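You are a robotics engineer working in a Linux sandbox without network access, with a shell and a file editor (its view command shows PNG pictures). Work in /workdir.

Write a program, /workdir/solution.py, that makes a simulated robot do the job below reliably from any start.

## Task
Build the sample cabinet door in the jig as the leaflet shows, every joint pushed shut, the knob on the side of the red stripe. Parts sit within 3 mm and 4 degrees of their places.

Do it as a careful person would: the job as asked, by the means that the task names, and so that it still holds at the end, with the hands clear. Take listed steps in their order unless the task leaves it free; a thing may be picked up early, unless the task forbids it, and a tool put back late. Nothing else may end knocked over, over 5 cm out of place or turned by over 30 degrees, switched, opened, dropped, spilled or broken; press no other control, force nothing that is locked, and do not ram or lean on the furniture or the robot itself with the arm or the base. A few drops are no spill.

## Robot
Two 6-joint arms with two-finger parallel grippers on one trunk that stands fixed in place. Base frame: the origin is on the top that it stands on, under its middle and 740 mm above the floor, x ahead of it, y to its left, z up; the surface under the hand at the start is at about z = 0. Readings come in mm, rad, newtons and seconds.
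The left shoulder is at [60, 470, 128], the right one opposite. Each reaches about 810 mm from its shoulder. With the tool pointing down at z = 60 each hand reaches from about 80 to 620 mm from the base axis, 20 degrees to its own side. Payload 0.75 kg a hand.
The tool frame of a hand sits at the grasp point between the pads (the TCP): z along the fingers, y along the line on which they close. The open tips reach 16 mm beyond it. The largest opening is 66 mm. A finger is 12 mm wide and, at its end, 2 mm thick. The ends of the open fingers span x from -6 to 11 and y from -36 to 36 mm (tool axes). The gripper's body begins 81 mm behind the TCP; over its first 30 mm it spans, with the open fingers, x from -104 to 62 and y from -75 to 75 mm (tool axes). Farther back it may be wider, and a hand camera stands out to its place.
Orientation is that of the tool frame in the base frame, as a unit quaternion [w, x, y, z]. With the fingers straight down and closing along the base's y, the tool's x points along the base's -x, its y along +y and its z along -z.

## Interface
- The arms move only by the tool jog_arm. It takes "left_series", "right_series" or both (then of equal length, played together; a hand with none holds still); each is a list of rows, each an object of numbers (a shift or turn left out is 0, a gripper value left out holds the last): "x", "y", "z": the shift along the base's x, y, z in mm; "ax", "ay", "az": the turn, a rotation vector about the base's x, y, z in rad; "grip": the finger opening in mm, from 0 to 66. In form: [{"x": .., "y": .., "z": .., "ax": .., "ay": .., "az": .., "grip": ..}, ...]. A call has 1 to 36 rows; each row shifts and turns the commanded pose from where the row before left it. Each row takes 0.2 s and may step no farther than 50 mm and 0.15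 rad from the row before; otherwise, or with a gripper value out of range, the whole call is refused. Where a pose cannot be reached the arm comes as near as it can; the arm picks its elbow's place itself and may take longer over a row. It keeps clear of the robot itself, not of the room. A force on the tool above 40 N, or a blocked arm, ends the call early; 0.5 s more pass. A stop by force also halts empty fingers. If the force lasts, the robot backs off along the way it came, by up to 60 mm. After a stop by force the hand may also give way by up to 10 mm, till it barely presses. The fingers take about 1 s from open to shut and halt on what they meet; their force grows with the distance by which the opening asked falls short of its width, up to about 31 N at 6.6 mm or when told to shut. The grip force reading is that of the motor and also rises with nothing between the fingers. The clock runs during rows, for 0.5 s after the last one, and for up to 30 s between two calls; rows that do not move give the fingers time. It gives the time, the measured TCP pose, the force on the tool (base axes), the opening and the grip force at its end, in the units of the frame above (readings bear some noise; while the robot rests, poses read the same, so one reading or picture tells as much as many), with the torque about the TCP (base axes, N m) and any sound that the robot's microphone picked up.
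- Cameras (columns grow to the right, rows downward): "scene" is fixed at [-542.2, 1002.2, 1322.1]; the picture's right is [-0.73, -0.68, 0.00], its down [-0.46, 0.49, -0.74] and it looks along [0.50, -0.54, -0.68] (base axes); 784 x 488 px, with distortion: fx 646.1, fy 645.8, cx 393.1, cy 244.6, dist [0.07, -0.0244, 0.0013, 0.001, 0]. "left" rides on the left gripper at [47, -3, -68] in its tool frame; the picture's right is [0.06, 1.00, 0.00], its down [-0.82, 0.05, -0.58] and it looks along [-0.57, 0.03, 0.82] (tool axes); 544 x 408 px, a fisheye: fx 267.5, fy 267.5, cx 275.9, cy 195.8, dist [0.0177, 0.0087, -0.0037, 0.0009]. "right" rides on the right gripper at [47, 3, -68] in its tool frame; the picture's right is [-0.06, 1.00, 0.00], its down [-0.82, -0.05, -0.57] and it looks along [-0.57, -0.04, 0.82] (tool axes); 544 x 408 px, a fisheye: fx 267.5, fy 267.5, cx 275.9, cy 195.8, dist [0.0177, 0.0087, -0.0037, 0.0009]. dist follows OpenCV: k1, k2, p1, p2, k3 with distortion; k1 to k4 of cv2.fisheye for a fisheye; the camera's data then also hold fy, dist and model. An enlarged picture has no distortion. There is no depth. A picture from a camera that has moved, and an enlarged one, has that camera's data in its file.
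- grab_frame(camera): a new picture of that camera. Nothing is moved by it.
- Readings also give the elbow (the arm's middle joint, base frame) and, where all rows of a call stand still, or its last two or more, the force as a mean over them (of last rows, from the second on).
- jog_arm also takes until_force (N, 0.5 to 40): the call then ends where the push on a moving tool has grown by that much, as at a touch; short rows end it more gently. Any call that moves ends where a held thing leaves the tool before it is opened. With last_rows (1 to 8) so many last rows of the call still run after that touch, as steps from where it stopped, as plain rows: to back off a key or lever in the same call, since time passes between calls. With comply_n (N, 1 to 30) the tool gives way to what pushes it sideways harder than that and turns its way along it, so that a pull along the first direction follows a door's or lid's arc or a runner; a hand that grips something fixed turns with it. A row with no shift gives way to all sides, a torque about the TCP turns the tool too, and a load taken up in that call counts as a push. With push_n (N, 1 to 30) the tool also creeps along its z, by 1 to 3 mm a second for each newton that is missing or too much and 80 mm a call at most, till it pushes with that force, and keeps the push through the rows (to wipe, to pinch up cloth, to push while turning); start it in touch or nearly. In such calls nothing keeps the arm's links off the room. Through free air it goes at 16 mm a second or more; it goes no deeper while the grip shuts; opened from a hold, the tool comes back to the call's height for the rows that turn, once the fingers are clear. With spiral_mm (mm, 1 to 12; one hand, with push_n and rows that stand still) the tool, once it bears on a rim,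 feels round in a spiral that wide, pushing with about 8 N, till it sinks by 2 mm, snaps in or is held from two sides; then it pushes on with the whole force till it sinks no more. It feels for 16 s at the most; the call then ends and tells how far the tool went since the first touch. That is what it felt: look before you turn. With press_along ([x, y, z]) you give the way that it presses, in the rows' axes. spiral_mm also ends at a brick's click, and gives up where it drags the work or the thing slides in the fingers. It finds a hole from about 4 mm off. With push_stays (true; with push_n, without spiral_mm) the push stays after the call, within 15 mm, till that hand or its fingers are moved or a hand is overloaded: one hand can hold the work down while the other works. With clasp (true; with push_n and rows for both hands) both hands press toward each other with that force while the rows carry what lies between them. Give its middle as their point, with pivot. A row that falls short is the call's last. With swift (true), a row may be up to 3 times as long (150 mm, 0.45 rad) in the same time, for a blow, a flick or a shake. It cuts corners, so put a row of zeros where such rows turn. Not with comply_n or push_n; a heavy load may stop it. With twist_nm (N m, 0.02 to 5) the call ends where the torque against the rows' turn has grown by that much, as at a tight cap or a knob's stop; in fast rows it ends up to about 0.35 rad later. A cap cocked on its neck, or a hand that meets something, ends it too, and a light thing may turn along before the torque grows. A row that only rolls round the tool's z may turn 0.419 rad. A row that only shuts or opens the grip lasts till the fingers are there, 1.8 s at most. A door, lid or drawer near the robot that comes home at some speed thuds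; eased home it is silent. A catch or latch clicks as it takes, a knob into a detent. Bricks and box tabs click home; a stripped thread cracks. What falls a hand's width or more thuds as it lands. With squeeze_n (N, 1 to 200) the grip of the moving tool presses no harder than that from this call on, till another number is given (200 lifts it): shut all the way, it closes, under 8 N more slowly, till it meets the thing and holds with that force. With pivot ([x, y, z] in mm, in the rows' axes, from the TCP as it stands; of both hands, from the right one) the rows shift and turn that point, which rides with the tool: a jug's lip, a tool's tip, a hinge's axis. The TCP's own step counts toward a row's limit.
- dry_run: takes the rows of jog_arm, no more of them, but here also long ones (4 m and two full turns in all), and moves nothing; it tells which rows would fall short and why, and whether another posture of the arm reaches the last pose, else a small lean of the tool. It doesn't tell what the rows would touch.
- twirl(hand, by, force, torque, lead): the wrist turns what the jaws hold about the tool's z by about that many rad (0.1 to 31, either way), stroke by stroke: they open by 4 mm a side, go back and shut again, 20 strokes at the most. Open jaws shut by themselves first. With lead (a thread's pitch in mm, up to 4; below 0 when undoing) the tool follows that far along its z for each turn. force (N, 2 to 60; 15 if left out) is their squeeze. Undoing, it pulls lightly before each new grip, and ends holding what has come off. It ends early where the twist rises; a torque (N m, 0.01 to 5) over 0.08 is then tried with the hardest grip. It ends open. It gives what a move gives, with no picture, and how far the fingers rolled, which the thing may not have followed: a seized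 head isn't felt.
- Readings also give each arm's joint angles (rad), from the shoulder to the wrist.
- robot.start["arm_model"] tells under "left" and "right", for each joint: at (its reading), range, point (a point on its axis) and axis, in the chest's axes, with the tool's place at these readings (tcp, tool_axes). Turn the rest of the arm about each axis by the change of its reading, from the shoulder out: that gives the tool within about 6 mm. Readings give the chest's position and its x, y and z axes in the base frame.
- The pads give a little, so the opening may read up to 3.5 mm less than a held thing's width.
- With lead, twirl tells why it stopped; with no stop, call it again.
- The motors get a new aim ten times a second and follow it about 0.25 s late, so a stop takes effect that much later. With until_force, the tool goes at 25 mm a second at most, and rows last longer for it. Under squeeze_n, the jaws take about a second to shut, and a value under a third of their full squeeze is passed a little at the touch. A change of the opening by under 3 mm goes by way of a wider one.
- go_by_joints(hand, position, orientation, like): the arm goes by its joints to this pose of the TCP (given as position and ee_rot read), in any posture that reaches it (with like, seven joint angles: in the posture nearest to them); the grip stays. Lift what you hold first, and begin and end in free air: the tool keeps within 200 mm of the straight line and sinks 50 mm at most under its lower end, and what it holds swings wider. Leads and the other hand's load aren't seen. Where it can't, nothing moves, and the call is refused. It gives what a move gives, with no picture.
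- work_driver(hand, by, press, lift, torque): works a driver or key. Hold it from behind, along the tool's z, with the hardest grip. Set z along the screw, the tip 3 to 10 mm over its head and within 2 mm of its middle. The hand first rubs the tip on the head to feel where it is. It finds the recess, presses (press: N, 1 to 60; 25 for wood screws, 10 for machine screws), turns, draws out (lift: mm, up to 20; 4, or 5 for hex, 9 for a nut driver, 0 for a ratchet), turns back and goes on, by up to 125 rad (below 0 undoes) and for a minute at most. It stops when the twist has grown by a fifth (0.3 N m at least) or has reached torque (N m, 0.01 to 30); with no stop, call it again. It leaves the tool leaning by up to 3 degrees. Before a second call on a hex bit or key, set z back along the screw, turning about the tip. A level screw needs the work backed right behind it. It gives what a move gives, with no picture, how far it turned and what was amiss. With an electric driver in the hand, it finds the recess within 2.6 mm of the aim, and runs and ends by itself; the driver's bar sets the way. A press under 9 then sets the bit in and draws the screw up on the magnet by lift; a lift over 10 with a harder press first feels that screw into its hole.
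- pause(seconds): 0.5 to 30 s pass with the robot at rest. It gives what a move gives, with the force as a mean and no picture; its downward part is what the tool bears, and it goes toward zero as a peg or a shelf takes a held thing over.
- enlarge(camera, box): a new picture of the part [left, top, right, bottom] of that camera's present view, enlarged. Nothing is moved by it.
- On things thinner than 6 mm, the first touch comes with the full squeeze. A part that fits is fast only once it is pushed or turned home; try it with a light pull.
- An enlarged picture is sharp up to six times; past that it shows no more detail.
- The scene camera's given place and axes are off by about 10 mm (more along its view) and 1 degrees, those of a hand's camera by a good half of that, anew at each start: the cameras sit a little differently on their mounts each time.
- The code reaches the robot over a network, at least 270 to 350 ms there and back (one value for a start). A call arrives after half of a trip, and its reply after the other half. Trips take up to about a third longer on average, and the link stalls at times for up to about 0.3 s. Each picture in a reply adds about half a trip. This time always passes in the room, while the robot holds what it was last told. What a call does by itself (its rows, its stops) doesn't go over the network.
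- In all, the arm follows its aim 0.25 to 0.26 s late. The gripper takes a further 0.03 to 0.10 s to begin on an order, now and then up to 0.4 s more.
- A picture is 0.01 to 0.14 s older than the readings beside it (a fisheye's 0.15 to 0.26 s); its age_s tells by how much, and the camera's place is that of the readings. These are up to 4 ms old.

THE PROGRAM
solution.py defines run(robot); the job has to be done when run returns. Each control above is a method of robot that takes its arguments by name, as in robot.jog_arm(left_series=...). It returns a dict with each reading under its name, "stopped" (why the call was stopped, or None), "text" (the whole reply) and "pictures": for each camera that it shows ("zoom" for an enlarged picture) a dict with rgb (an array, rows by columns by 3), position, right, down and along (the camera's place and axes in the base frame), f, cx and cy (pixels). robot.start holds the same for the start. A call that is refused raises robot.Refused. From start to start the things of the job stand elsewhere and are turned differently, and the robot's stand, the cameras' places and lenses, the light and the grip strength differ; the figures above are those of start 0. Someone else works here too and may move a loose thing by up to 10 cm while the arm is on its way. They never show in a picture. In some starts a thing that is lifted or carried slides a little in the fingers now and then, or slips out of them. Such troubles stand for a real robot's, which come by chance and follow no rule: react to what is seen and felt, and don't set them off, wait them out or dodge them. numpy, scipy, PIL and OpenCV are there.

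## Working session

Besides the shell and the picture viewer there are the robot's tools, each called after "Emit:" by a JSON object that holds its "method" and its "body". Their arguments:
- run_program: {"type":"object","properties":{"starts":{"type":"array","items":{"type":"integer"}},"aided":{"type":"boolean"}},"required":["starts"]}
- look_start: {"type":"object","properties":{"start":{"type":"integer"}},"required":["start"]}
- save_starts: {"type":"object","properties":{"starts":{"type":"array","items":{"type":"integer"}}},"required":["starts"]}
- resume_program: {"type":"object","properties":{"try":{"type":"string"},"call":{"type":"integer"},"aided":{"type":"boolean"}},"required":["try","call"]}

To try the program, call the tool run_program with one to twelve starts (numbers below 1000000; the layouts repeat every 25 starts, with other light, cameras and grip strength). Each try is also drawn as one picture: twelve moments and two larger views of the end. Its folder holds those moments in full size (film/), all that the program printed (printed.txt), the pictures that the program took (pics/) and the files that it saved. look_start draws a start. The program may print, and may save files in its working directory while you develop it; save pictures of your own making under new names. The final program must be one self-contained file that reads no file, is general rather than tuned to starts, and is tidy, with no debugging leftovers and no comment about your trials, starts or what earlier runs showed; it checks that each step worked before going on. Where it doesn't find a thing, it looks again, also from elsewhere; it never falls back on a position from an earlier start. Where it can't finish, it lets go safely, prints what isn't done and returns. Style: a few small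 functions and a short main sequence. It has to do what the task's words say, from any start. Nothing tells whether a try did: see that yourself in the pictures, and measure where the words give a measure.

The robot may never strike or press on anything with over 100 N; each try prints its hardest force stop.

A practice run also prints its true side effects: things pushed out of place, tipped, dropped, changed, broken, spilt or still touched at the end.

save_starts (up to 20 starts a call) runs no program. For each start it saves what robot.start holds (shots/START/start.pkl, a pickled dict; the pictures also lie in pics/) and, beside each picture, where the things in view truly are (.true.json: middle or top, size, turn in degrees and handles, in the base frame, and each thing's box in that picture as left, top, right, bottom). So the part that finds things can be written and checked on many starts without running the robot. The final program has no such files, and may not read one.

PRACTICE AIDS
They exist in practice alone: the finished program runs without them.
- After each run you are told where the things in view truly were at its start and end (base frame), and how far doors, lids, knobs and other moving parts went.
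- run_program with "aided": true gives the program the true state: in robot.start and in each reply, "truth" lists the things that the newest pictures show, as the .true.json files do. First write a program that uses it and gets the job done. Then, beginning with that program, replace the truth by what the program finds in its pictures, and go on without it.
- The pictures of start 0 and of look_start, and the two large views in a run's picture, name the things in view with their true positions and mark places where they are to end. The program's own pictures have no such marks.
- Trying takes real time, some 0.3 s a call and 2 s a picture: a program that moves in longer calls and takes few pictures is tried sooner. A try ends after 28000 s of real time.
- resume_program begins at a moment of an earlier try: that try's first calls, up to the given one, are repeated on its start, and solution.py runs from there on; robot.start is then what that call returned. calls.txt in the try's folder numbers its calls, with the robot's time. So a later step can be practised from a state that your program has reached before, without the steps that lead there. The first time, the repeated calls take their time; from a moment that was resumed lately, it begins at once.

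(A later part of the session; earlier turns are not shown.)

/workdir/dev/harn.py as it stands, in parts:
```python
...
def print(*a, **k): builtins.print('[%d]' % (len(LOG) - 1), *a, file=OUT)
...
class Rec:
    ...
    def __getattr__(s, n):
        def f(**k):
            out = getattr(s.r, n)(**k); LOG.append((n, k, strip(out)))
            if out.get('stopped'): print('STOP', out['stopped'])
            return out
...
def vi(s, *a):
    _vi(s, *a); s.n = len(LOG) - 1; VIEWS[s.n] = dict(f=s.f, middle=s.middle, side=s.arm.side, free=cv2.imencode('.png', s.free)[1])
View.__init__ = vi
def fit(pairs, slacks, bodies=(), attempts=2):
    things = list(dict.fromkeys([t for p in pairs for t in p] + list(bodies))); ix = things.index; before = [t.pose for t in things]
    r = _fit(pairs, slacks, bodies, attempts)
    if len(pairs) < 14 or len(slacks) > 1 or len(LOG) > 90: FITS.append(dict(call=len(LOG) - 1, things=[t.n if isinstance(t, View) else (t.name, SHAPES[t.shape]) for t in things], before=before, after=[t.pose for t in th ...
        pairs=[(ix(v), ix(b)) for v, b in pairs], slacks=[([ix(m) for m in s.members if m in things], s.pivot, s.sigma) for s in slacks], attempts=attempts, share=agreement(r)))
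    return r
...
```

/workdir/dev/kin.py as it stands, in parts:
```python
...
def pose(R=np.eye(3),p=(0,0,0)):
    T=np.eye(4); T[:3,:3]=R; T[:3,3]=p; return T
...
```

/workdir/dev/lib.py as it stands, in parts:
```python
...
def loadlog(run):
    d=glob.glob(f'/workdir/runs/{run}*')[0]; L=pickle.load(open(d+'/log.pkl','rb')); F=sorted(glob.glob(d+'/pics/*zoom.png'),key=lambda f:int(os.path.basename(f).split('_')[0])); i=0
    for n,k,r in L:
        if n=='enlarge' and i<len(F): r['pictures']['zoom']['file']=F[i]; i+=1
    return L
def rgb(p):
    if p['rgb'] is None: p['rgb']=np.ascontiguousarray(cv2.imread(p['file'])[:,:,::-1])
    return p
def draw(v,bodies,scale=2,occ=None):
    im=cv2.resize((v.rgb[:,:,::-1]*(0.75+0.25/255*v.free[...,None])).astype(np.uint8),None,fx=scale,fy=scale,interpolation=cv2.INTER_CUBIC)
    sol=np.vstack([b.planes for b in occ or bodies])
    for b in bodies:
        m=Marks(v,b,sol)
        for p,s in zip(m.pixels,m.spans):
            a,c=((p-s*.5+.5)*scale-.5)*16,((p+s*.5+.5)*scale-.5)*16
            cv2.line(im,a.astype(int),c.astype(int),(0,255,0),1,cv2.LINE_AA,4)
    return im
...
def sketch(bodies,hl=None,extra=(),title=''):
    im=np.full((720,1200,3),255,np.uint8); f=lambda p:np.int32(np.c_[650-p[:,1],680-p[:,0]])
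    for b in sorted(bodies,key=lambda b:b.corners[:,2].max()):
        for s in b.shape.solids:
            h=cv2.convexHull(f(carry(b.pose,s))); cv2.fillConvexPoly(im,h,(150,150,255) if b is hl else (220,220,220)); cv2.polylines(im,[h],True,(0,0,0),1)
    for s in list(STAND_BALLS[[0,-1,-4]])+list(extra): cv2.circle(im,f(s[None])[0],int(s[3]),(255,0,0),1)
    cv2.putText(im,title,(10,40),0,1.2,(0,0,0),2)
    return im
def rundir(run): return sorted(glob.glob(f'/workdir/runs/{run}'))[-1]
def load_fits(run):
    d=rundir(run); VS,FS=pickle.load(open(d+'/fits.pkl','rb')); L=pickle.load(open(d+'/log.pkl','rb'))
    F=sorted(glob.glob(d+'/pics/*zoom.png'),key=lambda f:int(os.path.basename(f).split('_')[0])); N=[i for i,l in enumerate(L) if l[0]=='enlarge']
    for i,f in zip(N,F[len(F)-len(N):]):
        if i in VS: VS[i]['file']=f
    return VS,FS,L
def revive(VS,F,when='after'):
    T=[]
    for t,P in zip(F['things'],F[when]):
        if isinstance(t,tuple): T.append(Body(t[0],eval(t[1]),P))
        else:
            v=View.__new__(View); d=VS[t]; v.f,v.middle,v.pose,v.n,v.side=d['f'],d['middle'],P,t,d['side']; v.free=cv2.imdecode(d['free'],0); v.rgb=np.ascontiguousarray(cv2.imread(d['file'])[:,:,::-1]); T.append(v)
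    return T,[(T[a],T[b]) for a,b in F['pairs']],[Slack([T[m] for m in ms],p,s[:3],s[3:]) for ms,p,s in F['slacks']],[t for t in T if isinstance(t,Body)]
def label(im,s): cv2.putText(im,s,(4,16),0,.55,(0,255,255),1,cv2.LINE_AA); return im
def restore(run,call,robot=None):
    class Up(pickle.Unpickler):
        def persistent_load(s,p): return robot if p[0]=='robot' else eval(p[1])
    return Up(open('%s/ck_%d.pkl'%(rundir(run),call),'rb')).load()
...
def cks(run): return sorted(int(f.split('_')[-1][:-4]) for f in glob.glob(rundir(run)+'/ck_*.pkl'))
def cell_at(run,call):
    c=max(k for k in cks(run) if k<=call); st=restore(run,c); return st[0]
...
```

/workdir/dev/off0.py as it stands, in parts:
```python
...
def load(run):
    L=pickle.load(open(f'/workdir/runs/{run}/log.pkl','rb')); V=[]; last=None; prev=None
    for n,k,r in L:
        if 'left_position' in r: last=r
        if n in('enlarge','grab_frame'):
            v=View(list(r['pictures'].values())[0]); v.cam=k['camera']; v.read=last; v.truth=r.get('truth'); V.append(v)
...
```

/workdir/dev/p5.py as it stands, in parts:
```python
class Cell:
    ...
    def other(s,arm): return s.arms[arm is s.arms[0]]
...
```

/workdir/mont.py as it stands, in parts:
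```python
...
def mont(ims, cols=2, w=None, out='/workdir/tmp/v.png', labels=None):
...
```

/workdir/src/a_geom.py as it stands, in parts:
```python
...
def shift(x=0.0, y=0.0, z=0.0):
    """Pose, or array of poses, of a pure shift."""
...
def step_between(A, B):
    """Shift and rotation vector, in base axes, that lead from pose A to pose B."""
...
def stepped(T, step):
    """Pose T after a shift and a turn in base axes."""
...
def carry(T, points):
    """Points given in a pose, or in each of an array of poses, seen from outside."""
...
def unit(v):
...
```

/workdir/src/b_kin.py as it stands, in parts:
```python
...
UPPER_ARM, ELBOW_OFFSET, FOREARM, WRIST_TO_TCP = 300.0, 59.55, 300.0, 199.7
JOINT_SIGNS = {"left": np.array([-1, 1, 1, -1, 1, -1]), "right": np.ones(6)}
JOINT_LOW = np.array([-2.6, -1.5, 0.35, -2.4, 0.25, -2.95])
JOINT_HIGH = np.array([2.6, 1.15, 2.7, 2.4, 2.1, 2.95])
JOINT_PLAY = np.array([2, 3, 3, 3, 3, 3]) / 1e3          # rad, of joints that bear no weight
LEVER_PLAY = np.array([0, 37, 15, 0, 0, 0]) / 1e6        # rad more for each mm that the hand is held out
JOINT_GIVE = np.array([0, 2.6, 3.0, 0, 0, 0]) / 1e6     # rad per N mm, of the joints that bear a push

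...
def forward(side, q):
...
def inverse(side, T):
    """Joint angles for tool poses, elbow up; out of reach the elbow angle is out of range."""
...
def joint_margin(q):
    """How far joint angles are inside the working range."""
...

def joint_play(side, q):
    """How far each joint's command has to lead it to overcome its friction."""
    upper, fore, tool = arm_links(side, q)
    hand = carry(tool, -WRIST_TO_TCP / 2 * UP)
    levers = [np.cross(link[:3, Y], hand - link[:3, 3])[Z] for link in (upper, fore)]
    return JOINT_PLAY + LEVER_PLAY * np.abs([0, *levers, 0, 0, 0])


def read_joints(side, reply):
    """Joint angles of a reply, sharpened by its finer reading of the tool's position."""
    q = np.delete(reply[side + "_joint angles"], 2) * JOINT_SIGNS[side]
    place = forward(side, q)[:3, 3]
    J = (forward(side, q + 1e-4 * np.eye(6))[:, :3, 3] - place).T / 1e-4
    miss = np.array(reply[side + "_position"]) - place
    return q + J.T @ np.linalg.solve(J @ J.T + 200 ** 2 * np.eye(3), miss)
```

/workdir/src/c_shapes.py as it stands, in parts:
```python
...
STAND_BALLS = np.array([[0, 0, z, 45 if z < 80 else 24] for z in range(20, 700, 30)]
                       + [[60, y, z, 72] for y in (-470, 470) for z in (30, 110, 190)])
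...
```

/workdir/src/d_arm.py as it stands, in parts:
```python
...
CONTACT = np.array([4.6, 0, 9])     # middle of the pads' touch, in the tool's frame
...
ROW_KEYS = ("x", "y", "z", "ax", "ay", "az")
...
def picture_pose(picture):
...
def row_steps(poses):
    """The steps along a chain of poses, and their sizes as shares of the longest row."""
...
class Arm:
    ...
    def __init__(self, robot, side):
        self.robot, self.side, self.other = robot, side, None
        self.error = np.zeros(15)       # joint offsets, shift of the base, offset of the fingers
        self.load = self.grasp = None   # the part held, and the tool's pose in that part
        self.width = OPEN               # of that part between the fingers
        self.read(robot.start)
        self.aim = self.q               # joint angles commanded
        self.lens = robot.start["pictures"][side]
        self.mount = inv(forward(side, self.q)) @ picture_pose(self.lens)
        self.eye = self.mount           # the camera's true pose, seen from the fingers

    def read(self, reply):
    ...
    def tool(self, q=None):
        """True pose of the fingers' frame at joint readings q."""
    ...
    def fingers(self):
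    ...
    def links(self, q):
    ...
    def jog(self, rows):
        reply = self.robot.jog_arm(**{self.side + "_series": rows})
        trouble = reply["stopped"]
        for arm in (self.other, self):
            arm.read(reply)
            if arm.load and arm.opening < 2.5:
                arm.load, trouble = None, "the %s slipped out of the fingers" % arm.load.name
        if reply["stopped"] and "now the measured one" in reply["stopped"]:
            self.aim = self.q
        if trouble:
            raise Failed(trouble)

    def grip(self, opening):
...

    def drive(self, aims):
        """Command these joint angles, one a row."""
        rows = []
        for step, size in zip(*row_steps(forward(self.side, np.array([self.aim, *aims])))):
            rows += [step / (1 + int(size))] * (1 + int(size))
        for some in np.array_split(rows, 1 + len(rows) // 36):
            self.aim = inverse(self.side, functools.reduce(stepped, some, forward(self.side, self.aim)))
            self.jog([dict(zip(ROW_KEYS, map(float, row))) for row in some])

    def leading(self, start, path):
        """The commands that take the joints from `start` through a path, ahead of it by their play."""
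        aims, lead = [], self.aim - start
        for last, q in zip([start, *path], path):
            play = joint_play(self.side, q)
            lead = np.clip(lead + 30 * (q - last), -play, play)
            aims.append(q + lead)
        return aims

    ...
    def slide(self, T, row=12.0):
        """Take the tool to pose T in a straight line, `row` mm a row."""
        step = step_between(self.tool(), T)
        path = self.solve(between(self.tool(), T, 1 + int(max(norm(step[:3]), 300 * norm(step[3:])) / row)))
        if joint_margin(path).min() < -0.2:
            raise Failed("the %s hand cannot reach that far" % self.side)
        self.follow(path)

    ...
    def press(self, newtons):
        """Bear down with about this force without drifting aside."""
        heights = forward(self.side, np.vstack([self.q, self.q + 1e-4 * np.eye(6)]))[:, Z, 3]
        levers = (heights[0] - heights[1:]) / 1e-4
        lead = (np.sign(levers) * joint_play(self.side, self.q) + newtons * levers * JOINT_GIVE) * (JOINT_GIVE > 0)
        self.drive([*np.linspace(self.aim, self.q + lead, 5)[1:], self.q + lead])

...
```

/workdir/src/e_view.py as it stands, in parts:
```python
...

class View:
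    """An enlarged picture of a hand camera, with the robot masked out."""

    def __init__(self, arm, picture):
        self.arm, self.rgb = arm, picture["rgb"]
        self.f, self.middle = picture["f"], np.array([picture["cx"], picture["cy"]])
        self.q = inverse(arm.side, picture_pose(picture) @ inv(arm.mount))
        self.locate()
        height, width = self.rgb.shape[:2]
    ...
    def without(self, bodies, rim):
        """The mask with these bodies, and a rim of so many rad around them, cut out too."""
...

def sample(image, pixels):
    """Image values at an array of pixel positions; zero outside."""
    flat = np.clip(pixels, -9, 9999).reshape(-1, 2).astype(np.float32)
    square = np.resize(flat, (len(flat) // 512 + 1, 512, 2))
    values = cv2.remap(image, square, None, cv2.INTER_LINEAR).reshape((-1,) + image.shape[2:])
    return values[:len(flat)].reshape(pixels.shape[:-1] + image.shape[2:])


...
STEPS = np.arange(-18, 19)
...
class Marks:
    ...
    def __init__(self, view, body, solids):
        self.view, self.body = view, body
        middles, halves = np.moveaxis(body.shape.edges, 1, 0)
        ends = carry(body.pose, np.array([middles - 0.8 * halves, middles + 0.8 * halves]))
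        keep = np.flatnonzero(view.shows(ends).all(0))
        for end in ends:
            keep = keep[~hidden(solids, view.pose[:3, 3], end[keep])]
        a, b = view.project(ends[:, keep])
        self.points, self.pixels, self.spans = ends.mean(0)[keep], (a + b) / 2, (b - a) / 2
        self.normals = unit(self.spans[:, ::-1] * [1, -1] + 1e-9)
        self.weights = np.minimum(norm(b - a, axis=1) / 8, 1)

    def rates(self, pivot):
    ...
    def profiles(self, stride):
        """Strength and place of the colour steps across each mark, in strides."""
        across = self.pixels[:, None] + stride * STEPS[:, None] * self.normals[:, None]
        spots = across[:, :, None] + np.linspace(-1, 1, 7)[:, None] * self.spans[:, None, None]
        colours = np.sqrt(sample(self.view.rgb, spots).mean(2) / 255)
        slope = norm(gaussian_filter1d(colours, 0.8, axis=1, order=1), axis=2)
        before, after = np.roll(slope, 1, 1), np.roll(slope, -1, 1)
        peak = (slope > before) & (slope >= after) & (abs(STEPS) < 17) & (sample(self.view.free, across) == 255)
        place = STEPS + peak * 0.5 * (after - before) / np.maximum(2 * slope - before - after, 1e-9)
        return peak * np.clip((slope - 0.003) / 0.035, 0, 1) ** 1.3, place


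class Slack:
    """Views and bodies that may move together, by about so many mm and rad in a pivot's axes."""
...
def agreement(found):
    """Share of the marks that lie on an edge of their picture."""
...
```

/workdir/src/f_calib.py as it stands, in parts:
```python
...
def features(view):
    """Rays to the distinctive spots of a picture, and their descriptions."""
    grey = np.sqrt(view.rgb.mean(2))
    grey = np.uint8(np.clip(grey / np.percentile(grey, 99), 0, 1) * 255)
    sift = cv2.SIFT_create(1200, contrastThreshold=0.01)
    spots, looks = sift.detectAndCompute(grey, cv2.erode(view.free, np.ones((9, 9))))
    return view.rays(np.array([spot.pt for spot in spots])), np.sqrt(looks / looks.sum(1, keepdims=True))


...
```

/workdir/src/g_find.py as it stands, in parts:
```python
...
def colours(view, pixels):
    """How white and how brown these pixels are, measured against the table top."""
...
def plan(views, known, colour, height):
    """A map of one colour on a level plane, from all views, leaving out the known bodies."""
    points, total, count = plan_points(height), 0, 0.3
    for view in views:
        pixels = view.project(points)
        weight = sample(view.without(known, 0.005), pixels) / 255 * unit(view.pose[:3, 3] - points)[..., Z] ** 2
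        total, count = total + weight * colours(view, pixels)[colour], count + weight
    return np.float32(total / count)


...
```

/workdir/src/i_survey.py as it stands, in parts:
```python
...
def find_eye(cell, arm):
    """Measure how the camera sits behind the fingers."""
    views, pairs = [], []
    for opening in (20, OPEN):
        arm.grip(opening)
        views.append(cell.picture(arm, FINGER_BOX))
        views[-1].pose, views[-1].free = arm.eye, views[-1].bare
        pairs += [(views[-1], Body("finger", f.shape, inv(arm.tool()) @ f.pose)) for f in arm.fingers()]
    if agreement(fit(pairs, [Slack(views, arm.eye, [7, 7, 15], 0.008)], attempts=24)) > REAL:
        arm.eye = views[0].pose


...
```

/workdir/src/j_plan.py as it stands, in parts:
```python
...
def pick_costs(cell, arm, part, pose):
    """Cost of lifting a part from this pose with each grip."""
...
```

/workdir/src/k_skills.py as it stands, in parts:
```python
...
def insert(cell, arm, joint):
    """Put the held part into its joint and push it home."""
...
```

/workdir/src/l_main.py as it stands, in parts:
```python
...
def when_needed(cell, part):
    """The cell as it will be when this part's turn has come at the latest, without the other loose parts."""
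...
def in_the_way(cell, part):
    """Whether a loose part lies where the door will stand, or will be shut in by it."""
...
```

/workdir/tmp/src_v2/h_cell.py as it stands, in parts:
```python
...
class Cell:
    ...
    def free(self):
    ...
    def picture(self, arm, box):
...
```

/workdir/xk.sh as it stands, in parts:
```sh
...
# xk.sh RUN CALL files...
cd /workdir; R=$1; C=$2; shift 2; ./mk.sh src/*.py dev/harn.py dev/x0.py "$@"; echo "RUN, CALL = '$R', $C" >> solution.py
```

```bash
cd /workdir && sed -n 80,140p dev/lib.py; cat dev/data.py; cat > tmp/t41.py <<'EOF'
exec(open('/workdir/dev/lib.py').read())
L=pickle.load(open(rundir('016_start109')+'/log.pkl','rb'))
r=L[606][2]; q=read_joints('right',r); T=forward('right',q)
for row in L[607][1]['right_series']:
    T=stepped(T,np.array([row[k] for k in ROW_KEYS])); print(T[:3,3].round(),inverse('right',T).round(2))
for i in (605,606,607,608,609): print(i,[(t['name'],t['centre']) for t in L[i][2]['truth']], L[i][2]['text'][-200:] if 'text' in L[i][2] else '')
EOF
python tmp/t41.py
```

```text
def revive(VS,F,when='after'):
    T=[]
    for t,P in zip(F['things'],F[when]):
        if isinstance(t,tuple): T.append(Body(t[0],eval(t[1]),P))
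        else:
            v=View.__new__(View); d=VS[t]; v.f,v.middle,v.pose,v.n,v.side=d['f'],d['middle'],P,t,d['side']; v.free=cv2.imdecode(d['free'],0); v.rgb=np.ascontiguousarray(cv2.imread(d['file'])[:,:,::-1]); T.append(v)
    return T,[(T[a],T[b]) for a,b in F['pairs']],[Slack([T[m] for m in ms],p,s[:3],s[3:]) for ms,p,s in F['slacks']],[t for t in T if isinstance(t,Body)]
def label(im,s): cv2.putText(im,s,(4,16),0,.55,(0,255,255),1,cv2.LINE_AA); return im
def restore(run,call,robot=None):
    class Up(pickle.Unpickler):
        def persistent_load(s,p): return robot if p[0]=='robot' else eval(p[1])
    return Up(open('%s/ck_%d.pkl'%(rundir(run),call),'rb')).load()
def scatter(sets,title='',size=260,lim=None):
    im=np.full((size,size,3),255,np.uint8); A=np.hstack([np.array(s,float) for s in sets])
    lo,hi=(np.percentile(A,.5,axis=1),np.percentile(A,99.5,axis=1)) if lim is None else np.array(lim,float).T; pad=(hi-lo)*.05+1e-9; lo=lo-pad; hi=hi+pad
    f=lambda x,y:(int((x-lo[0])/(hi[0]-lo[0])*size),int(size-(y-lo[1])/(hi[1]-lo[1])*size))
    cv2.line(im,f(0,lo[1]),f(0,hi[1]),(190,190,190)); cv2.line(im,f(lo[0],0),f(hi[0],0),(190,190,190))
    for s,c in zip(sets,[(255,0,0),(0,0,255),(0,160,0),(0,140,200),(160,0,160),(0,0,0)]*9):
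        for x,y in zip(*s):
            if np.isfinite(x+y) and abs(x)+abs(y)<1e6: cv2.circle(im,f(x,y),1,c,-1)
    cv2.putText(im,title,(3,12),0,.4,(0,0,0)); cv2.putText(im,'x %.3g..%.3g y %.3g..%.3g'%(lo[0],hi[0],lo[1],hi[1]),(3,size-4),0,.38,(0,0,0)); cv2.rectangle(im,(0,0),(size-1,size-1),(0,0,0))
    return im

def rebuild(run,upto=None):
    """calibrated cell, wide views and later views of a run's first survey, and the truth at the start"""
    L=loadlog(run); VS,FS=pickle.load(open(rundir(run)+'/fits.pkl','rb')); cell=Cell(Fake(L)); arms={a.side:a for a in cell.arms}; wide=[]; later=[]; T={}
    for F in FS:
        if len(F['things'])>1 and isinstance(F['things'][1],tuple) and F['things'][1][0]=='finger': arms[VS[F['things'][0]]['side']].eye=F['after'][0]
    for i,(n,k,r) in enumerate(L[:upto]):
        for x in r.get('truth') or []: T.setdefault((x['name'],round(x['centre'][0]/8),round(x['centre'][1]/8)),x) if len(wide)<17 and not later else 0
        if i and 'left_position' in r:
            for a in cell.arms: a.read(r)
        if n=='enlarge' and k['box']!=list(FINGER_BOX):
            if len(wide)==16 and upto is None: break
            v=View(arms[k['camera']],rgb(r['pictures']['zoom'])); v.n=i; (wide if len(wide)<16 else later).append(v)
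    pts=calibrate(cell.arms,wide)
    for v in later: v.pose=v.arm.tool(v.q)@v.arm.eye
    return cell,wide,later,pts,list(T.values())
def cks(run): return sorted(int(f.split('_')[-1][:-4]) for f in glob.glob(rundir(run)+'/ck_*.pkl'))
def cell_at(run,call):
    c=max(k for k in cks(run) if k<=call); st=restore(run,c); return st[0]
def gap_report(cell,arm,q,opening=None):
    B=arm.balls(q,opening); out=[]
    for b in [ROOM]+cell.bodies:
        g=distance(b.planes,B[:,:3])-B[:,3]; out.append((round(g.min()),b.name,int(g.argmin())))
    return sorted(out)[:3]
# cache of survey data: tmp/sv_RUN.pkl = (arms, wide views, matches, truth)
exec(open('/workdir/dev/lib.py').read())
cv2.setNumThreads(1)
RUNS=sorted(os.path.basename(d) for d in glob.glob('/workdir/runs/009*')+glob.glob('/workdir/runs/01[05]*'))
def make(run):
    L=loadlog(run); cell=Cell(Fake(L)); arms={a.side:a for a in cell.arms}; P={s:[] for s in SIDES}; V=[]; T={}
    for i,(n,k,r) in enumerate(L[:70]):
        if len(V)==16: break
        for x in r.get('truth') or []: T.setdefault((x['name'],round(x['centre'][0]/8),round(x['centre'][1]/8)),x)
        if i and 'left_position' in r:
            for a in cell.arms: a.read(r)
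        if n=='enlarge':
            a=arms[k['camera']]; v=View(a,rgb(r['pictures']['zoom'])); v.n=i
            if k['box'][0]==130:
                v.pose,v.free=a.eye,v.bare; P[a.side]+=[(v,Body('f',f.shape,inv(a.tool())@f.pose)) for f in a.fingers()]
                if len(P[a.side])==4:
                    sh=agreement(fit(P[a.side],[loose(list({v for v,b in P[a.side]}),a.eye,[7,7,15],.008)],attempts=24)[0]); a.eye=v.pose
                    if sh<.58: print(run,a.side,'eye',sh)
            elif k['box'][0]==95: V.append(v)
    for a in cell.arms: a.robot=None; a.lens=dict(a.lens)
    M=matches(V); pickle.dump(([a.__dict__|{'other':None} for a in cell.arms],[v.__dict__|{'arm':v.arm.side} for v in V],M,list(T.values())),open(f'/workdir/tmp/sv_{run}.pkl','wb'))
def cached(run):
    A,VD,M,T=pickle.load(open(f'/workdir/tmp/sv_{run}.pkl','rb')); cell=Cell.__new__(Cell); cell.arms=[]; V=[]
    for d in A: a=Arm.__new__(Arm); a.__dict__=d; cell.arms.append(a)
    cell.arms[0].other,cell.arms[1].other=cell.arms[::-1]; cell.bodies,cell.door,cell.loose=[],[],[]; cell.unseen=Body('unseen',UNSEEN,shift(y=800))
    for d in VD: v=View.__new__(View); v.__dict__=d; v.arm=cell.arms[v.arm=='right']; V.append(v)
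    return cell,V,M,T
[ 230. -249.  146.] [ 1.02 -0.09  1.98 -0.15  1.46 -0.59]
[ 228. -243.  147.] [ 1.01 -0.09  1.97 -0.11  1.46 -0.61]
[ 224. -234.  149.] [ 1.   -0.09  1.95 -0.05  1.45 -0.64]
[ 220. -221.  153.] [ 0.99 -0.09  1.93  0.02  1.43 -0.68]
[ 215. -205.  159.] [ 0.97 -0.08  1.91  0.11  1.41 -0.73]
[ 211. -186.  169.] [ 0.95 -0.08  1.88  0.21  1.39 -0.79]
[ 208. -166.  181.] [ 0.93 -0.07  1.85  0.32  1.37 -0.86]
[ 206. -145.  198.] [ 0.91 -0.07  1.82  0.44  1.35 -0.92]
[ 207. -125.  219.] [ 0.89 -0.06  1.78  0.57  1.33 -0.99]
[ 209. -106.  242.] [ 0.87 -0.06  1.75  0.69  1.31 -1.06]
[214. -89. 268.] [ 0.84 -0.06  1.71  0.81  1.28 -1.13]
[219. -75. 295.] [ 0.82 -0.05  1.68  0.93  1.26 -1.2 ]
[226. -64. 323.] [ 0.8  -0.05  1.65  1.04  1.24 -1.26]
[233. -57. 349.] [ 0.78 -0.04  1.62  1.14  1.22 -1.32]
[241. -52. 373.] [ 0.77 -0.04  1.6   1.23  1.2  -1.37]
[247. -49. 393.] [ 0.75 -0.04  1.58  1.31  1.19 -1.41]
[252. -48. 408.] [ 0.74 -0.04  1.56  1.36  1.18 -1.45]
[256. -48. 418.] [ 0.74 -0.03  1.55  1.4   1.17 -1.47]
[257. -48. 421.] [ 0.73 -0.03  1.55  1.41  1.17 -1.47]
[257. -48. 421.] [ 0.73 -0.03  1.55  1.41  1.17 -1.47]
[252. -51. 425.] [ 0.74 -0.05  1.56  1.41  1.17 -1.47]
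605 [('plain stile', [310.0, 30.0, 32.0]), ('knob stile', [149.0, -123.0, 20.0]), ('end rail', [309.0, 160.0, 112.0]), ('end rail', [309.0, -101.0, 112.0]), ('middle rail', [309.0, 30.0, 112.0]), ('door panel', [231.0, -255.0, 72.0]), ('door panel', [309.0, -37.0, 112.0]), ('panel holder', [278.0, -253.0, 13.0]), ('plant basket', [225.0, -489.0, 25.0]), ('seedling plug', [305.0, -489.0, 33.0]), ('dome', [385.0, -489.0, 18.0]), ('plant basket', [225.0, -572.0, 25.0]), ('dome', [385.0, -572.0, 18.0]), ('rail holder', [325.0, 320.0, 12.0]), ('plant basket', [225.0, -655.0, 25.0]), ('dome', [385.0, -655.0, 18.0])] 0.47 times; it has an f, cx and cy of its own
606 [('plain stile', [310.0, 30.0, 32.0]), ('knob stile', [149.0, -123.0, 20.0]), ('end rail', [309.0, 160.0, 112.0]), ('end rail', [309.0, -101.0, 112.0]), ('middle rail', [309.0, 30.0, 112.0]), ('door panel', [231.0, -257.0, 82.0]), ('door panel', [309.0, -37.0, 112.0]), ('panel holder', [277.0, -254.0, 13.0]), ('plant basket', [225.0, -489.0, 25.0]), ('seedling plug', [305.0, -489.0, 33.0]), ('dome', [385.0, -489.0, 18.0]), ('plant basket', [225.0, -572.0, 25.0]), ('dome', [385.0, -572.0, 18.0]), ('rail holder', [325.0, 320.0, 12.0]), ('plant basket', [225.0, -655.0, 25.0]), ('dome', [385.0, -655.0, 18.0])] 9]
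right_elbow: [76.8, -447.0, 431.7]
right joints allow a turn about the tool's z of: [3.491, -2.443]
chest position: [0.1, 0.0, 128.0]
chest axes: [[1.0, 0.0, 0.0], [0.0, 1.0, 0.0], [0.0, 0.0, 1.0]]
607 [('plain stile', [310.0, 30.0, 32.0]), ('knob stile', [144.0, -121.0, 20.0]), ('end rail', [309.0, 160.0, 112.0]), ('end rail', [309.0, -101.0, 112.0]), ('middle rail', [309.0, 30.0, 112.0]), ('door panel', [237.0, 12.0, 388.0]), ('door panel', [309.0, -37.0, 112.0]), ('rail holder', [325.0, 320.0, 12.0]), ('panel holder', [248.0, -235.0, 13.0])] 6]
right_elbow: [98.4, -436.3, 430.8]
right joints allow a turn about the tool's z of: [4.538, -1.571]
chest position: [0.1, 0.0, 128.0]
chest axes: [[1.0, 0.0, 0.0], [0.0, 1.0, 0.0], [0.0, 0.0, 1.0]]
608 [('plain stile', [310.0, 30.0, 32.0]), ('knob stile', [144.0, -121.0, 20.0]), ('end rail', [309.0, 160.0, 112.0]), ('end rail', [309.0, -101.0, 112.0]), ('middle rail', [309.0, 30.0, 112.0]), ('door panel', [237.0, 12.0, 388.0]), ('door panel', [309.0, -37.0, 112.0]), ('panel holder', [248.0, -235.0, 13.0])] 66]
right_elbow: [98.4, -436.3, 430.8]
left joints allow a turn about the tool's z of: [2.793, -3.142]
chest position: [0.1, 0.0, 128.0]
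chest axes: [[1.0, 0.0, 0.0], [0.0, 1.0, 0.0], [0.0, 0.0, 1.0]]
609 [('plain stile', [310.0, 30.0, 32.0]), ('knob stile', [144.0, -121.0, 20.0]), ('end rail', [309.0, 160.0, 112.0]), ('end rail', [309.0, -101.0, 112.0]), ('middle rail', [309.0, 30.0, 112.0]), ('door panel', [237.0, 12.0, 388.0]), ('door panel', [309.0, -37.0, 112.0]), ('panel holder', [248.0, -235.0, 13.0])] 1.71 times; it has an f, cx and cy of its own
```

```bash
cd /workdir && cat > dev/slides.py <<'EOF'
# slides.py RUN... : jumps of the held part's true centre in the tool frame
exec(open('/workdir/dev/lib.py').read())
for run in sys.argv[1:]:
    L=pickle.load(open(rundir(run)+'/log.pkl','rb')); cell=restore(run,cks(run)[0])[0]; last={}; n=0
    for i,(name,k,r) in enumerate(L):
        if name!='jog_arm': continue
        for a in cell.arms:
            op=r[a.side+'_opening']; ff=r[a.side+'_finger_force']
            if not (3<op<45 and ff>8):
                o=last.pop(a.side,None)
                if o is not None and op<3: print(run[-3:],i,a.side,o[0],'LOST; gripped at',o[3])
                continue
            T=a.tool(read_joints(a.side,r))@shift(*CONTACT)
            c=[(norm(T[:3,3]-t['centre']),t) for t in r.get('truth') or [] if ('panel' in t['name'])==(op<8) and 'holder' not in t['name'] and any(w in t['name'] for w in ('rail','stile','panel'))]
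            o=last.get(a.side)
            if o: c=[(norm(carry(T,o[1])-t['centre']),t) for d,t in c if t['name']==o[0]]
            if not c: continue
            d,t=min(c,key=lambda x:x[0])
            if d>90: continue
            p=carry(inv(T),np.array(t['centre'],float)); n+=o is None
            if o and norm((p-o[1])[[0,2]])>5.5: print(run[-3:],o[2],'->',i,a.side,t['name'],'jump',(p-o[1]).round(),'world',(T[:3,:3]@(p-o[1])).round(),'gripped at',o[3],'rows',len(k.get(a.side+'_series',[])),'z',T[2,3].round())
            last[a.side]=t['name'],p,i,o[3] if o else i
    print(run,'grips',n)
EOF
python dev/slides.py 016_start1{00,01,02,03,04,05,06,07,08,09,10,11} 015_start{3,9,13,22} | cut -c1-170
```

```text
016_start100 grips 16
016_start101 grips 14
102 313 -> 314 right middle rail jump [6. 1. 3.] world [ 0. -4. -6.] gripped at 311 rows 19 z 366.0
102 506 -> 507 right door panel jump [5. 1. 4.] world [-6.  0. -2.] gripped at 504 rows 21 z 380.0
016_start102 grips 10
103 296 -> 297 right end rail jump [-6.  3.  1.] world [-3.  6. -1.] gripped at 291 rows 21 z 178.0
103 1123 -> 1124 right door panel jump [-3. -4.  6.] world [ 2. -5. -6.] gripped at 1121 rows 24 z 269.0
016_start103 grips 18
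104 87 -> 89 left plain stile jump [-0. -0. 10.] world [ -0.  -0. -10.] gripped at 87 rows 11 z 95.0
104 192 -> 193 right end rail jump [ 5. -6. -2.] world [ 6. -5.  2.] gripped at 187 rows 22 z 183.0
104 244 -> 245 left end rail jump [-10.   1.  -1.] world [ 8. -5.  2.] gripped at 242 rows 21 z 228.0
104 275 -> 276 right end rail jump [-6. -6. -3.] world [6. 4. 5.] gripped at 270 rows 19 z 173.0
104 327 -> 328 left middle rail jump [-6.  7.  2.] world [ 4.  8. -2.] gripped at 325 rows 20 z 278.0
104 328 -> 329 left middle rail jump [6. 6. 3.] world [ 3.  5. -7.] gripped at 325 rows 19 z 272.0
104 362 -> 363 right middle rail jump [ 5. -5.  2.] world [ 5. -4. -3.] gripped at 357 rows 18 z 176.0
104 418 -> 419 right door panel jump [ 2. -2. 10.] world [  2.   1. -10.] gripped at 416 rows 20 z 337.0
016_start104 grips 10
105 86 -> 87 left knob stile jump [-15.  -1.   1.] world [-10.  11.  -1.] gripped at 83 rows 26 z 91.0
105 257 -> 258 left end rail jump [-9.  9.  0.] world [-9.  9. -2.] gripped at 252 rows 22 z 178.0
105 355 -> 356 right end rail jump [14.  6.  2.] world [-15.  -1.  -6.] gripped at 350 rows 26 z 247.0
105 422 -> 423 left middle rail jump [-10.   0.   1.] world [ 1.  4. -9.] gripped at 420 rows 25 z 392.0
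105 454 -> 455 right middle rail jump [-8.  5.  4.] world [-5.  9. -2.] gripped at 449 rows 19 z 171.0
105 545 -> 546 right door panel jump [ 4. -1.  6.] world [ 0. -1. -7.] gripped at 517 rows 3 z 288.0
105 691 -> 692 right door panel jump [8. 1. 1.] world [-7. -1. -5.] gripped at 689 rows 27 z 410.0
016_start105 grips 12
106 352 -> 353 left end rail jump [-2.  0.  7.] world [ 5. -0. -5.] gripped at 350 rows 30 z 173.0
016_start106 grips 9
107 135 -> 136 right plain stile jump [12.  2.  2.] world [-12.   3.   1.] gripped at 129 rows 20 z 185.0
107 136 -> 137 right plain stile jump [-4.  9.  5.] world [-10.   4.  -5.] gripped at 129 rows 20 z 95.0
107 244 -> 245 left end rail jump [ 7. -1. -0.] world [-7.  2. -1.] gripped at 239 rows 23 z 259.0
107 348 -> 349 right end rail jump [-8. -7.  5.] world [-7. -9. -5.] gripped at 343 rows 24 z 181.0
107 450 -> 451 right middle rail jump [12.  3.  8.] world [ -3. -10. -11.] gripped at 445 rows 26 z 179.0
016_start107 grips 9
016_start108 grips 16
109 604 -> 606 right door panel jump [-15.   0.  59.] world [  1.  -0. -60.] gripped at 604 rows 11 z 141.0
109 606 -> 607 right door panel jump [37. -0. -2.] world [  2.  -7. -36.] gripped at 604 rows 21 z 415.0
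109 637 -> 638 left door panel jump [12. -4. 10.] world [  4. -14.  -7.] gripped at 626 rows 0 z 325.0
109 647 -> 651 left door panel jump [ 9.  0. -4.] world [-0. -7.  7.] gripped at 626 rows 0 z 322.0
109 660 -> 663 left door panel jump [  1.   0. -17.] world [-0.  4. 17.] gripped at 626 rows 0 z 322.0
109 701 -> 702 left door panel jump [-2. -1. -6.] world [1. 3. 6.] gripped at 626 rows 0 z 323.0
016_start109 grips 10
110 381 -> 382 right end rail jump [5. 3. 2.] world [-1. -4. -5.] gripped at 376 rows 18 z 217.0
110 611 -> 612 right middle rail jump [8. 2. 5.] world [-2. -6. -7.] gripped at 606 rows 19 z 175.0
110 778 -> 779 right door panel jump [-7.  3.  2.] world [ 4. -1. -7.] gripped at 776 rows 24 z 393.0
016_start110 grips 12
111 89 -> 91 right plain stile jump [-7.  1. 21.] world [  0.  -1. -22.] gripped at 89 rows 11 z 88.0
111 295 -> 296 left end rail jump [-0. -2. 11.] world [ 9. -2. -5.] gripped at 293 rows 29 z 279.0
111 595 -> 596 left door panel jump [-2. -2.  6.] world [ 2.  0. -7.] gripped at 593 rows 14 z 344.0
111 1869 -> 1870 left door panel jump [-6.  8. -1.] world [ 9.  4. -2.] gripped at 593 rows 23 z 427.0
111 1870 -> 1871 left door panel jump [ 6.  3. -2.] world [ 4.  4. -3.] gripped at 593 rows 22 z 353.0
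111 2038 -> 2039 right door panel jump [-2.  0.  6.] world [ 0.  1. -6.] gripped at 1891 rows 3 z 324.0
111 2299 -> 2300 left door panel jump [-4.  5. -4.] world [ 5.  5. -4.] gripped at 2294 rows 24 z 417.0
111 2300 -> 2301 left door panel jump [6. 5. 2.] world [ 5.  5. -3.] gripped at 2294 rows 23 z 338.0
016_start111 grips 12
rt3 298 -> 299 right end rail jump [-6.  1. -1.] world [-1.  6.  1.] gripped at 294 rows 17 z 177.0
rt3 376 -> 377 left end rail jump [-6. -3.  1.] world [-3.  4. -5.] gripped at 375 rows 33 z 170.0
rt3 498 -> 499 right middle rail jump [-6.  3. -1.] world [-3.  5.  3.] gripped at 494 rows 23 z 174.0
rt3 780 -> 781 left door panel jump [-6.  4. -0.] world [-4.  6. -3.] gripped at 776 rows 31 z 341.0
015_start3 grips 13
015_start9 grips 11Traceback (most recent call last):
  File "/workdir/dev/slides.py", line 4, in <module>
    L=pickle.load(open(rundir(run)+'/log.pkl','rb')); cell=restore(run,cks(run)[0])[0]; last={}; n=0
                                                                       ~~~~~~~~^^^
IndexError: list index out of range
```

```bash
cd /workdir && cat > tmp/t42.py <<'EOF'
exec(open('/workdir/dev/lib.py').read())
ims=[]
for c in (67,245):
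    cell=restore('016_start110',c)[0]
    for p in cell.loose:
        print(c,p.name,p.pose[:3,3].round(),'way',in_the_way(cell,p),'now',[round(pick_costs(cell,a,p,p.pose).min(),1) for a in cell.arms],'later',[round(pick_costs(when_needed(cell,p),a,p,p.pose).min(),1) for a in cell.arms])
    ims.append(sketch(cell.bodies))
mont(ims[:1],1,1000)
EOF
python tmp/t42.py; ls runs/016_start110/ runs/016_start110/film | head -30; python tmp/t40.py 016_start110 5 5 rail
```

```text
67 knob stile [151.  16.  20.] way False now [np.float64(0.2), np.float64(0.2)] later [np.float64(0.2), np.float64(0.2)]
67 plain stile [427.  61.  20.] way False now [np.float64(0.3), np.float64(0.6)] later [np.float64(0.3), np.float64(0.6)]
67 middle rail [101. 279.  10.] way False now [np.float64(1.8), np.float64(2.8)] later [np.float64(1.2), np.float64(2.8)]
67 end rail [208. 224.  20.] way False now [np.float64(0.7), np.float64(1000.3)] later [np.float64(0.8), np.float64(1000.3)]
67 end rail [364. 107.  14.] way True now [np.float64(1000.0), np.float64(1000.0)] later [np.float64(1000.0), np.float64(1000.0)]
67 panel [ 384. -230.   72.] way False now [np.float64(1000.0), np.float64(0.2)] later [np.float64(1000.0), np.float64(0.2)]
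67 panel [ 295. -222.   72.] way False now [np.float64(1.4), np.float64(0.2)] later [np.float64(1000.0), np.float64(0.2)]
245 knob stile [151.  16.  20.] way False now [np.float64(0.2), np.float64(0.2)] later [np.float64(0.2), np.float64(0.2)]
245 plain stile [427.  61.  21.] way False now [np.float64(0.4), np.float64(0.6)] later [np.float64(0.3), np.float64(0.6)]
245 middle rail [101. 280.   9.] way False now [np.float64(2.9), np.float64(1000.0)] later [np.float64(2.0), np.float64(1000.0)]
245 end rail [207. 224.  20.] way False now [np.float64(0.7), np.float64(1000.3)] later [np.float64(0.8), np.float64(1000.3)]
245 end rail [364. 108.  16.] way False now [np.float64(2.9), np.float64(1000.1)] later [np.float64(1000.1), np.float64(2.7)]
245 panel [ 296. -222.   71.] way False now [np.float64(1.4), np.float64(0.2)] later [np.float64(1000.0), np.float64(0.2)]
245 panel [ 386. -230.   72.] way False now [np.float64(1000.0), np.float64(0.2)] later [np.float64(1000.0), np.float64(0.2)]
runs/016_start110/:
calls.txt
ck_127.pkl
ck_186.pkl
ck_245.pkl
ck_268.pkl
ck_329.pkl
ck_383.pkl
ck_435.pkl
ck_516.pkl
ck_559.pkl
ck_612.pkl
ck_655.pkl
ck_67.pkl
ck_680.pkl
ck_745.pkl
ck_803.pkl
ck_880.pkl
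ck_901.pkl
film
film.png
fits.pkl
log.pkl
out.txt
pics
printed.txt
solution.py

runs/016_start110/film:
00_0s.png
5 enlarge [('end rai', [209.0, 223.0, 20.0], 90, -41.0), ('end rai', [366.0, 105.0, 16.0], 90, -1.0), ('middle ', [103.0, 279.0, 10.0], 90, 1.0), ('rail ho', [325.0, 320.0, 12.0], 0, -90.0)]
```

View /workdir/tmp/v.png

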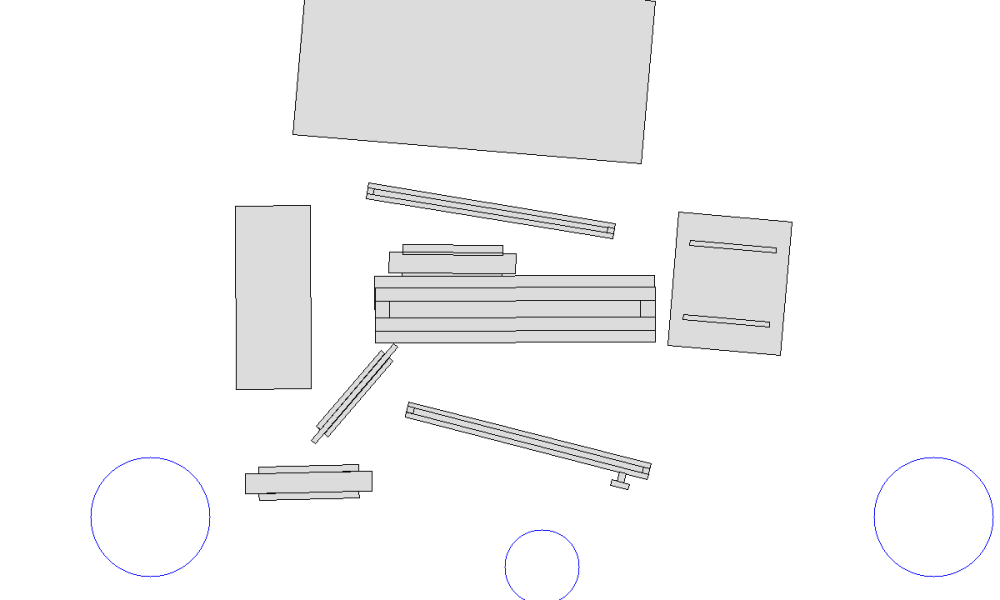

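```bash
cd /workdir && rm -rf tmp/src_v3 && cp -r src tmp/src_v3
python - <<'EOF'
import re
def sub(path, old, new, count=1):
    s=open(path).read(); assert old in s, (path, old[:60]); open(path,'w').write(s.replace(old,new,count))
# kinematics
sub('src/b_kin.py','JOINT_LOW = np.array([-2.6, -1.5, 0.35, -2.4, 0.25, -2.95])','JOINT_LOW = np.array([-2.6, -1.5, 0.55, -2.4, 0.25, -2.95])')
sub('src/b_kin.py','JOINT_GIVE =','JOINT_SAG = np.array([0, 48, 16, 64, 32, 0]) / 1e6       # rad for each mm that the hand is held out\nJOINT_GIVE =')
s=open('src/b_kin.py').read()
a=s.index('def joint_play'); b=s.index('def read_joints')
s=s[:a]+'''def levers(side, q, back=WRIST_TO_TCP / 2):
    """The mm by which a point this far behind the TCP sinks for each rad of each joint."""
    heights = (forward(side, q[..., None, :] + 1e-4 * np.eye(7, 6, -1)) @ shift(z=-back))[..., Z, 3]
    return (heights[..., :1] - heights[..., 1:]) / 1e-4


def joint_play(side, q):
    """How far each joint's command has to lead it to overcome its friction."""
    return JOINT_PLAY + LEVER_PLAY * abs(levers(side, q))


'''+s[b:]
open('src/b_kin.py','w').write(s)
# arm
sub('src/d_arm.py','''        self.aim = self.q               # joint angles commanded''','''        self.aim = self.q               # joint angles to which the command leads a joint without friction''')
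sub('src/d_arm.py','''        trouble = reply["stopped"]
        for arm''','''        trouble = reply["stopped"] or next((key for key in reply if "out of reach" in key), None)
        for arm''')
sub('src/d_arm.py','''        if reply["stopped"] and "now the measured one" in reply["stopped"]:
            self.aim = self.q
        if trouble:
            raise''','''        if trouble:
            self.aim = self.q
            raise''')
s=open('src/d_arm.py').read()
a=s.index('    def drive'); b=s.index('    def leading')
s=s[:a]+'''    def drive(self, aims):
        """Aim at these joint angles, one a row, allowing for the sag under the hand's weight."""
        aims, rows = np.array([self.aim, *aims]), []
        for step, size in zip(*row_steps(forward(self.side, aims - JOINT_SAG * levers(self.side, aims)))):
            rows += [step / (1 + int(size))] * (1 + int(size))
        for some in np.array_split(rows, 1 + len(rows) // 36):
            self.jog([dict(zip(ROW_KEYS, map(float, row))) for row in some])
        self.aim = aims[-1]

'''+s[b:]
s=s.replace('''        heights = forward(self.side, np.vstack([self.q, self.q + 1e-4 * np.eye(6)]))[:, Z, 3]
        levers = (heights[0] - heights[1:]) / 1e-4
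        lead = (np.sign(levers) * joint_play(self.side, self.q) + newtons * levers * JOINT_GIVE) * (JOINT_GIVE > 0)
''','''        arms = levers(self.side, self.q, 0) * (JOINT_GIVE > 0)
        lead = np.sign(arms) * joint_play(self.side, self.q) + newtons * arms * JOINT_GIVE
''').replace('joint_margin(path).min() < -0.2','joint_margin(path).min() < -0.1')
open('src/d_arm.py','w').write(s)
# views
s=open('src/e_view.py').read()
a=s.index('class View'); b=s.index('def sample')
s=s[:a]+'''UNBLOCKED = 5000.0


class View:
    """An enlarged picture of a hand camera, and how far each pixel sees before the robot is in the way."""

    def __init__(self, arm, picture):
        self.arm, self.rgb = arm, picture["rgb"]
        self.f, self.middle = picture["f"], np.array([picture["cx"], picture["cy"]])
        self.q = inverse(arm.side, picture_pose(picture) @ inv(arm.mount))
        self.locate()
        height, width = self.rgb.shape[:2]
        balls = np.vstack([arm.links(arm.q)[:-2], arm.other.balls(), STAND_BALLS])
        middles, radii = carry(inv(self.pose), balls[:, :3]), balls[:, 3]
        along = self.rays(np.mgrid[2:width:4, 2:height:4].T) @ middles.T
        inside = along ** 2 + radii ** 2 - (middles ** 2).sum(1)
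        depth = np.where((inside > 0) & (along > 0), along - np.sqrt(abs(inside)), UNBLOCKED).min(-1)
        depth = cv2.resize(np.float32(depth), (width, height), interpolation=cv2.INTER_NEAREST)
        self.depth = self.past_fingers = np.pad(depth[4:-4, 4:-4], 4)
        self.depth = self.behind(arm.fingers() + arm.other.fingers(), 0.015)

    def locate(self):
        self.pose = self.arm.tool(self.q) @ self.arm.eye

    def rays(self, pixels):
        return unit(np.insert((pixels - self.middle) / self.f, Z, 1, axis=-1))

    def behind(self, bodies, rim):
        """How far each pixel sees with these bodies, and a rim of so many rad around them, in the way too."""
        depth = self.depth
        for body in bodies:
            for solid in body.shape.solids:
                corners = carry(inv(self.pose) @ body.pose, solid)
                pixels = self.middle + self.f * corners[:, :2] / np.maximum(corners[:, 2:], 5)
                if corners[:, Z].max() > 5:
                    outline, mask = cv2.convexHull(pixels.astype(np.int32)), np.zeros(depth.shape, np.uint8)
                    cv2.fillConvexPoly(mask, outline, 1)
                    cv2.polylines(mask, [outline], True, 1, 1 + int(2 * rim * self.f))
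                    depth = np.where(mask, np.minimum(depth, np.float32(corners[:, Z].min())), depth)
        return depth

    def project(self, points):
        local = carry(inv(self.pose), points)
        return self.middle + self.f * local[..., :2] / np.maximum(local[..., 2:], 1e-3)

    def shows(self, points, depth=None):
        depth = self.depth if depth is None else depth
        return sample(depth, self.project(points), cv2.INTER_NEAREST) > norm(points - self.pose[:3, 3], axis=-1)


'''+s[b:]
s=s.replace('def sample(image, pixels):','def sample(image, pixels, blend=cv2.INTER_LINEAR):').replace('None, cv2.INTER_LINEAR).reshape','None, blend).reshape')
s=s.replace('''        peak = (slope > before) & (slope >= after) & (abs(STEPS) < 17) & (sample(self.view.free, across) == 255)
''','''        away = norm(self.points - self.view.pose[:3, 3], axis=1, keepdims=True)
        seen = sample(self.view.depth, across, cv2.INTER_NEAREST) > away
        peak = (slope > before) & (slope >= after) & (abs(STEPS) < 17) & seen
''')
s=s.replace('''        self.weights = np.minimum(norm(b - a, axis=1) / 8, 1)
''','''        self.weights, self.directions = np.minimum(norm(b - a, axis=1) / 8, 1), unit(halves[keep])
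''')
s+='''

def pinned(found):
    """The least such share among the marks that would show a slide along one of their body's axes."""
    crosswise = [(m.support, m.weights[:, None] * (1 - m.directions ** 2)) for m in found]
    return np.min((sum(s @ w for s, w in crosswise) + 3) / (sum(w.sum(0) for _, w in crosswise) + 5))
'''
open('src/e_view.py','w').write(s)
sub('src/f_calib.py','cv2.erode(view.free, np.ones((9, 9)))','cv2.erode(np.uint8(view.depth == UNBLOCKED), np.ones((9, 9)))')
sub('src/g_find.py','''        pixels = view.project(points)
        weight = sample(view.without(known, 0.005), pixels) / 255 * unit(view.pose[:3, 3] - points)[..., Z] ** 2
        total, count = total + weight * colours(view, pixels)[colour], count + weight''','''        weight = view.shows(points, view.behind(known, 0.005)) * unit(view.pose[:3, 3] - points)[..., Z] ** 2
        total, count = total + weight * colours(view, view.project(points))[colour], count + weight''')
sub('src/i_survey.py','views[-1].pose, views[-1].free = arm.eye, views[-1].bare','views[-1].pose, views[-1].depth = arm.eye, views[-1].past_fingers')
sub('dev/harn.py',"free=cv2.imencode('.png', s.free)[1])","depth=cv2.imencode('.png', np.uint16(np.maximum(s.depth, 0)))[1])")
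sub('dev/harn.py',"            if out.get('stopped')","            if any('out of reach' in x or 'leant' in x for x in out): print('EVENT', [x for x in out if 'out of reach' in x or 'leant' in x])\n            if out.get('stopped')")
sub('dev/lib.py',"v.free=cv2.imdecode(d['free'],0);","v.depth=np.float32(cv2.imdecode(d['depth'],-1) if 'depth' in d else (cv2.imdecode(d['free'],0)==255)*UNBLOCKED);")
sub('dev/lib.py',"0.25/255*v.free[...,None]","0.25*(v.depth[...,None]==UNBLOCKED)")
open('dev/lib.py','a').write('''
def view_at(L,cell,call):
    """the View of an enlarge call, made anew with the readings before it"""
    r=next(l[2] for l in L[call::-1] if 'left_position' in l[2])
    for a in cell.arms: a.load=None; a.read(r)
    v=View([a for a in cell.arms if a.side==L[call][1]['camera']][0],rgb(L[call][2]['pictures']['zoom'])); v.n,v.side=call,v.arm.side
    return v
''')
EOF
cat > tmp/t43.py <<'EOF'
exec(open('/workdir/dev/lib.py').read())
ims=[]
for run,calls in (('016_start105',(694,700)),('016_start106',(612,614,637,643)),('016_start109',(609,611))):
    VS,FS,_=load_fits(run); L=loadlog(run)
    for c in calls:
        cell=cell_at(run,c); F=[F for F in FS if F['call']==c][0]; T,P,S,B=revive(VS,F,'before'); part=P[0][1]; before=part.pose
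        v=view_at(L,cell,c); f=fit([(v,part)],[Slack([part],shift(*part.pose[:3,3]),3,.03)],B,3)
        print(run,c,round(agreement(f),2),round(pinned(f),2),(step_between(np.eye(4),inv(before)@part.pose)*[1,1,1,57,57,57]).round(1))
        ims.append(label(draw(v,[part],400/544,B),str(c)))
mont(ims,4,400)
EOF
python tmp/t43.py
```

```text
016_start105 694 0.7 0.66 [-3.2  2.  -0.7 -0.   0.9  0.6]
016_start105 700 0.64 0.56 [ 0.6  2.4  0.3 -0.1  0.2  0.6]
016_start106 612 0.72 0.69 [-0.6 -2.   0.8 -0.2  0.5 -0. ]
016_start106 614 0.46 0.46 [ 0.8  2.1  1.1 -1.  -1.2 -0.4]
016_start106 637 0.44 0.42 [ 0.4 -3.6 -0.7  0.8 -0.2  0.5]
016_start106 643 0.43 0.4 [ 0.4  1.6 -0.8 -0.2 -0.2  1.4]
016_start109 609 0.49 0.47 [-1.2 -0.7 -0.   0.2  0.4  0.8]
016_start109 611 0.45 0.46 [ 0.8 -4.8  1.7  1.1 -0.3 -0.3]
```

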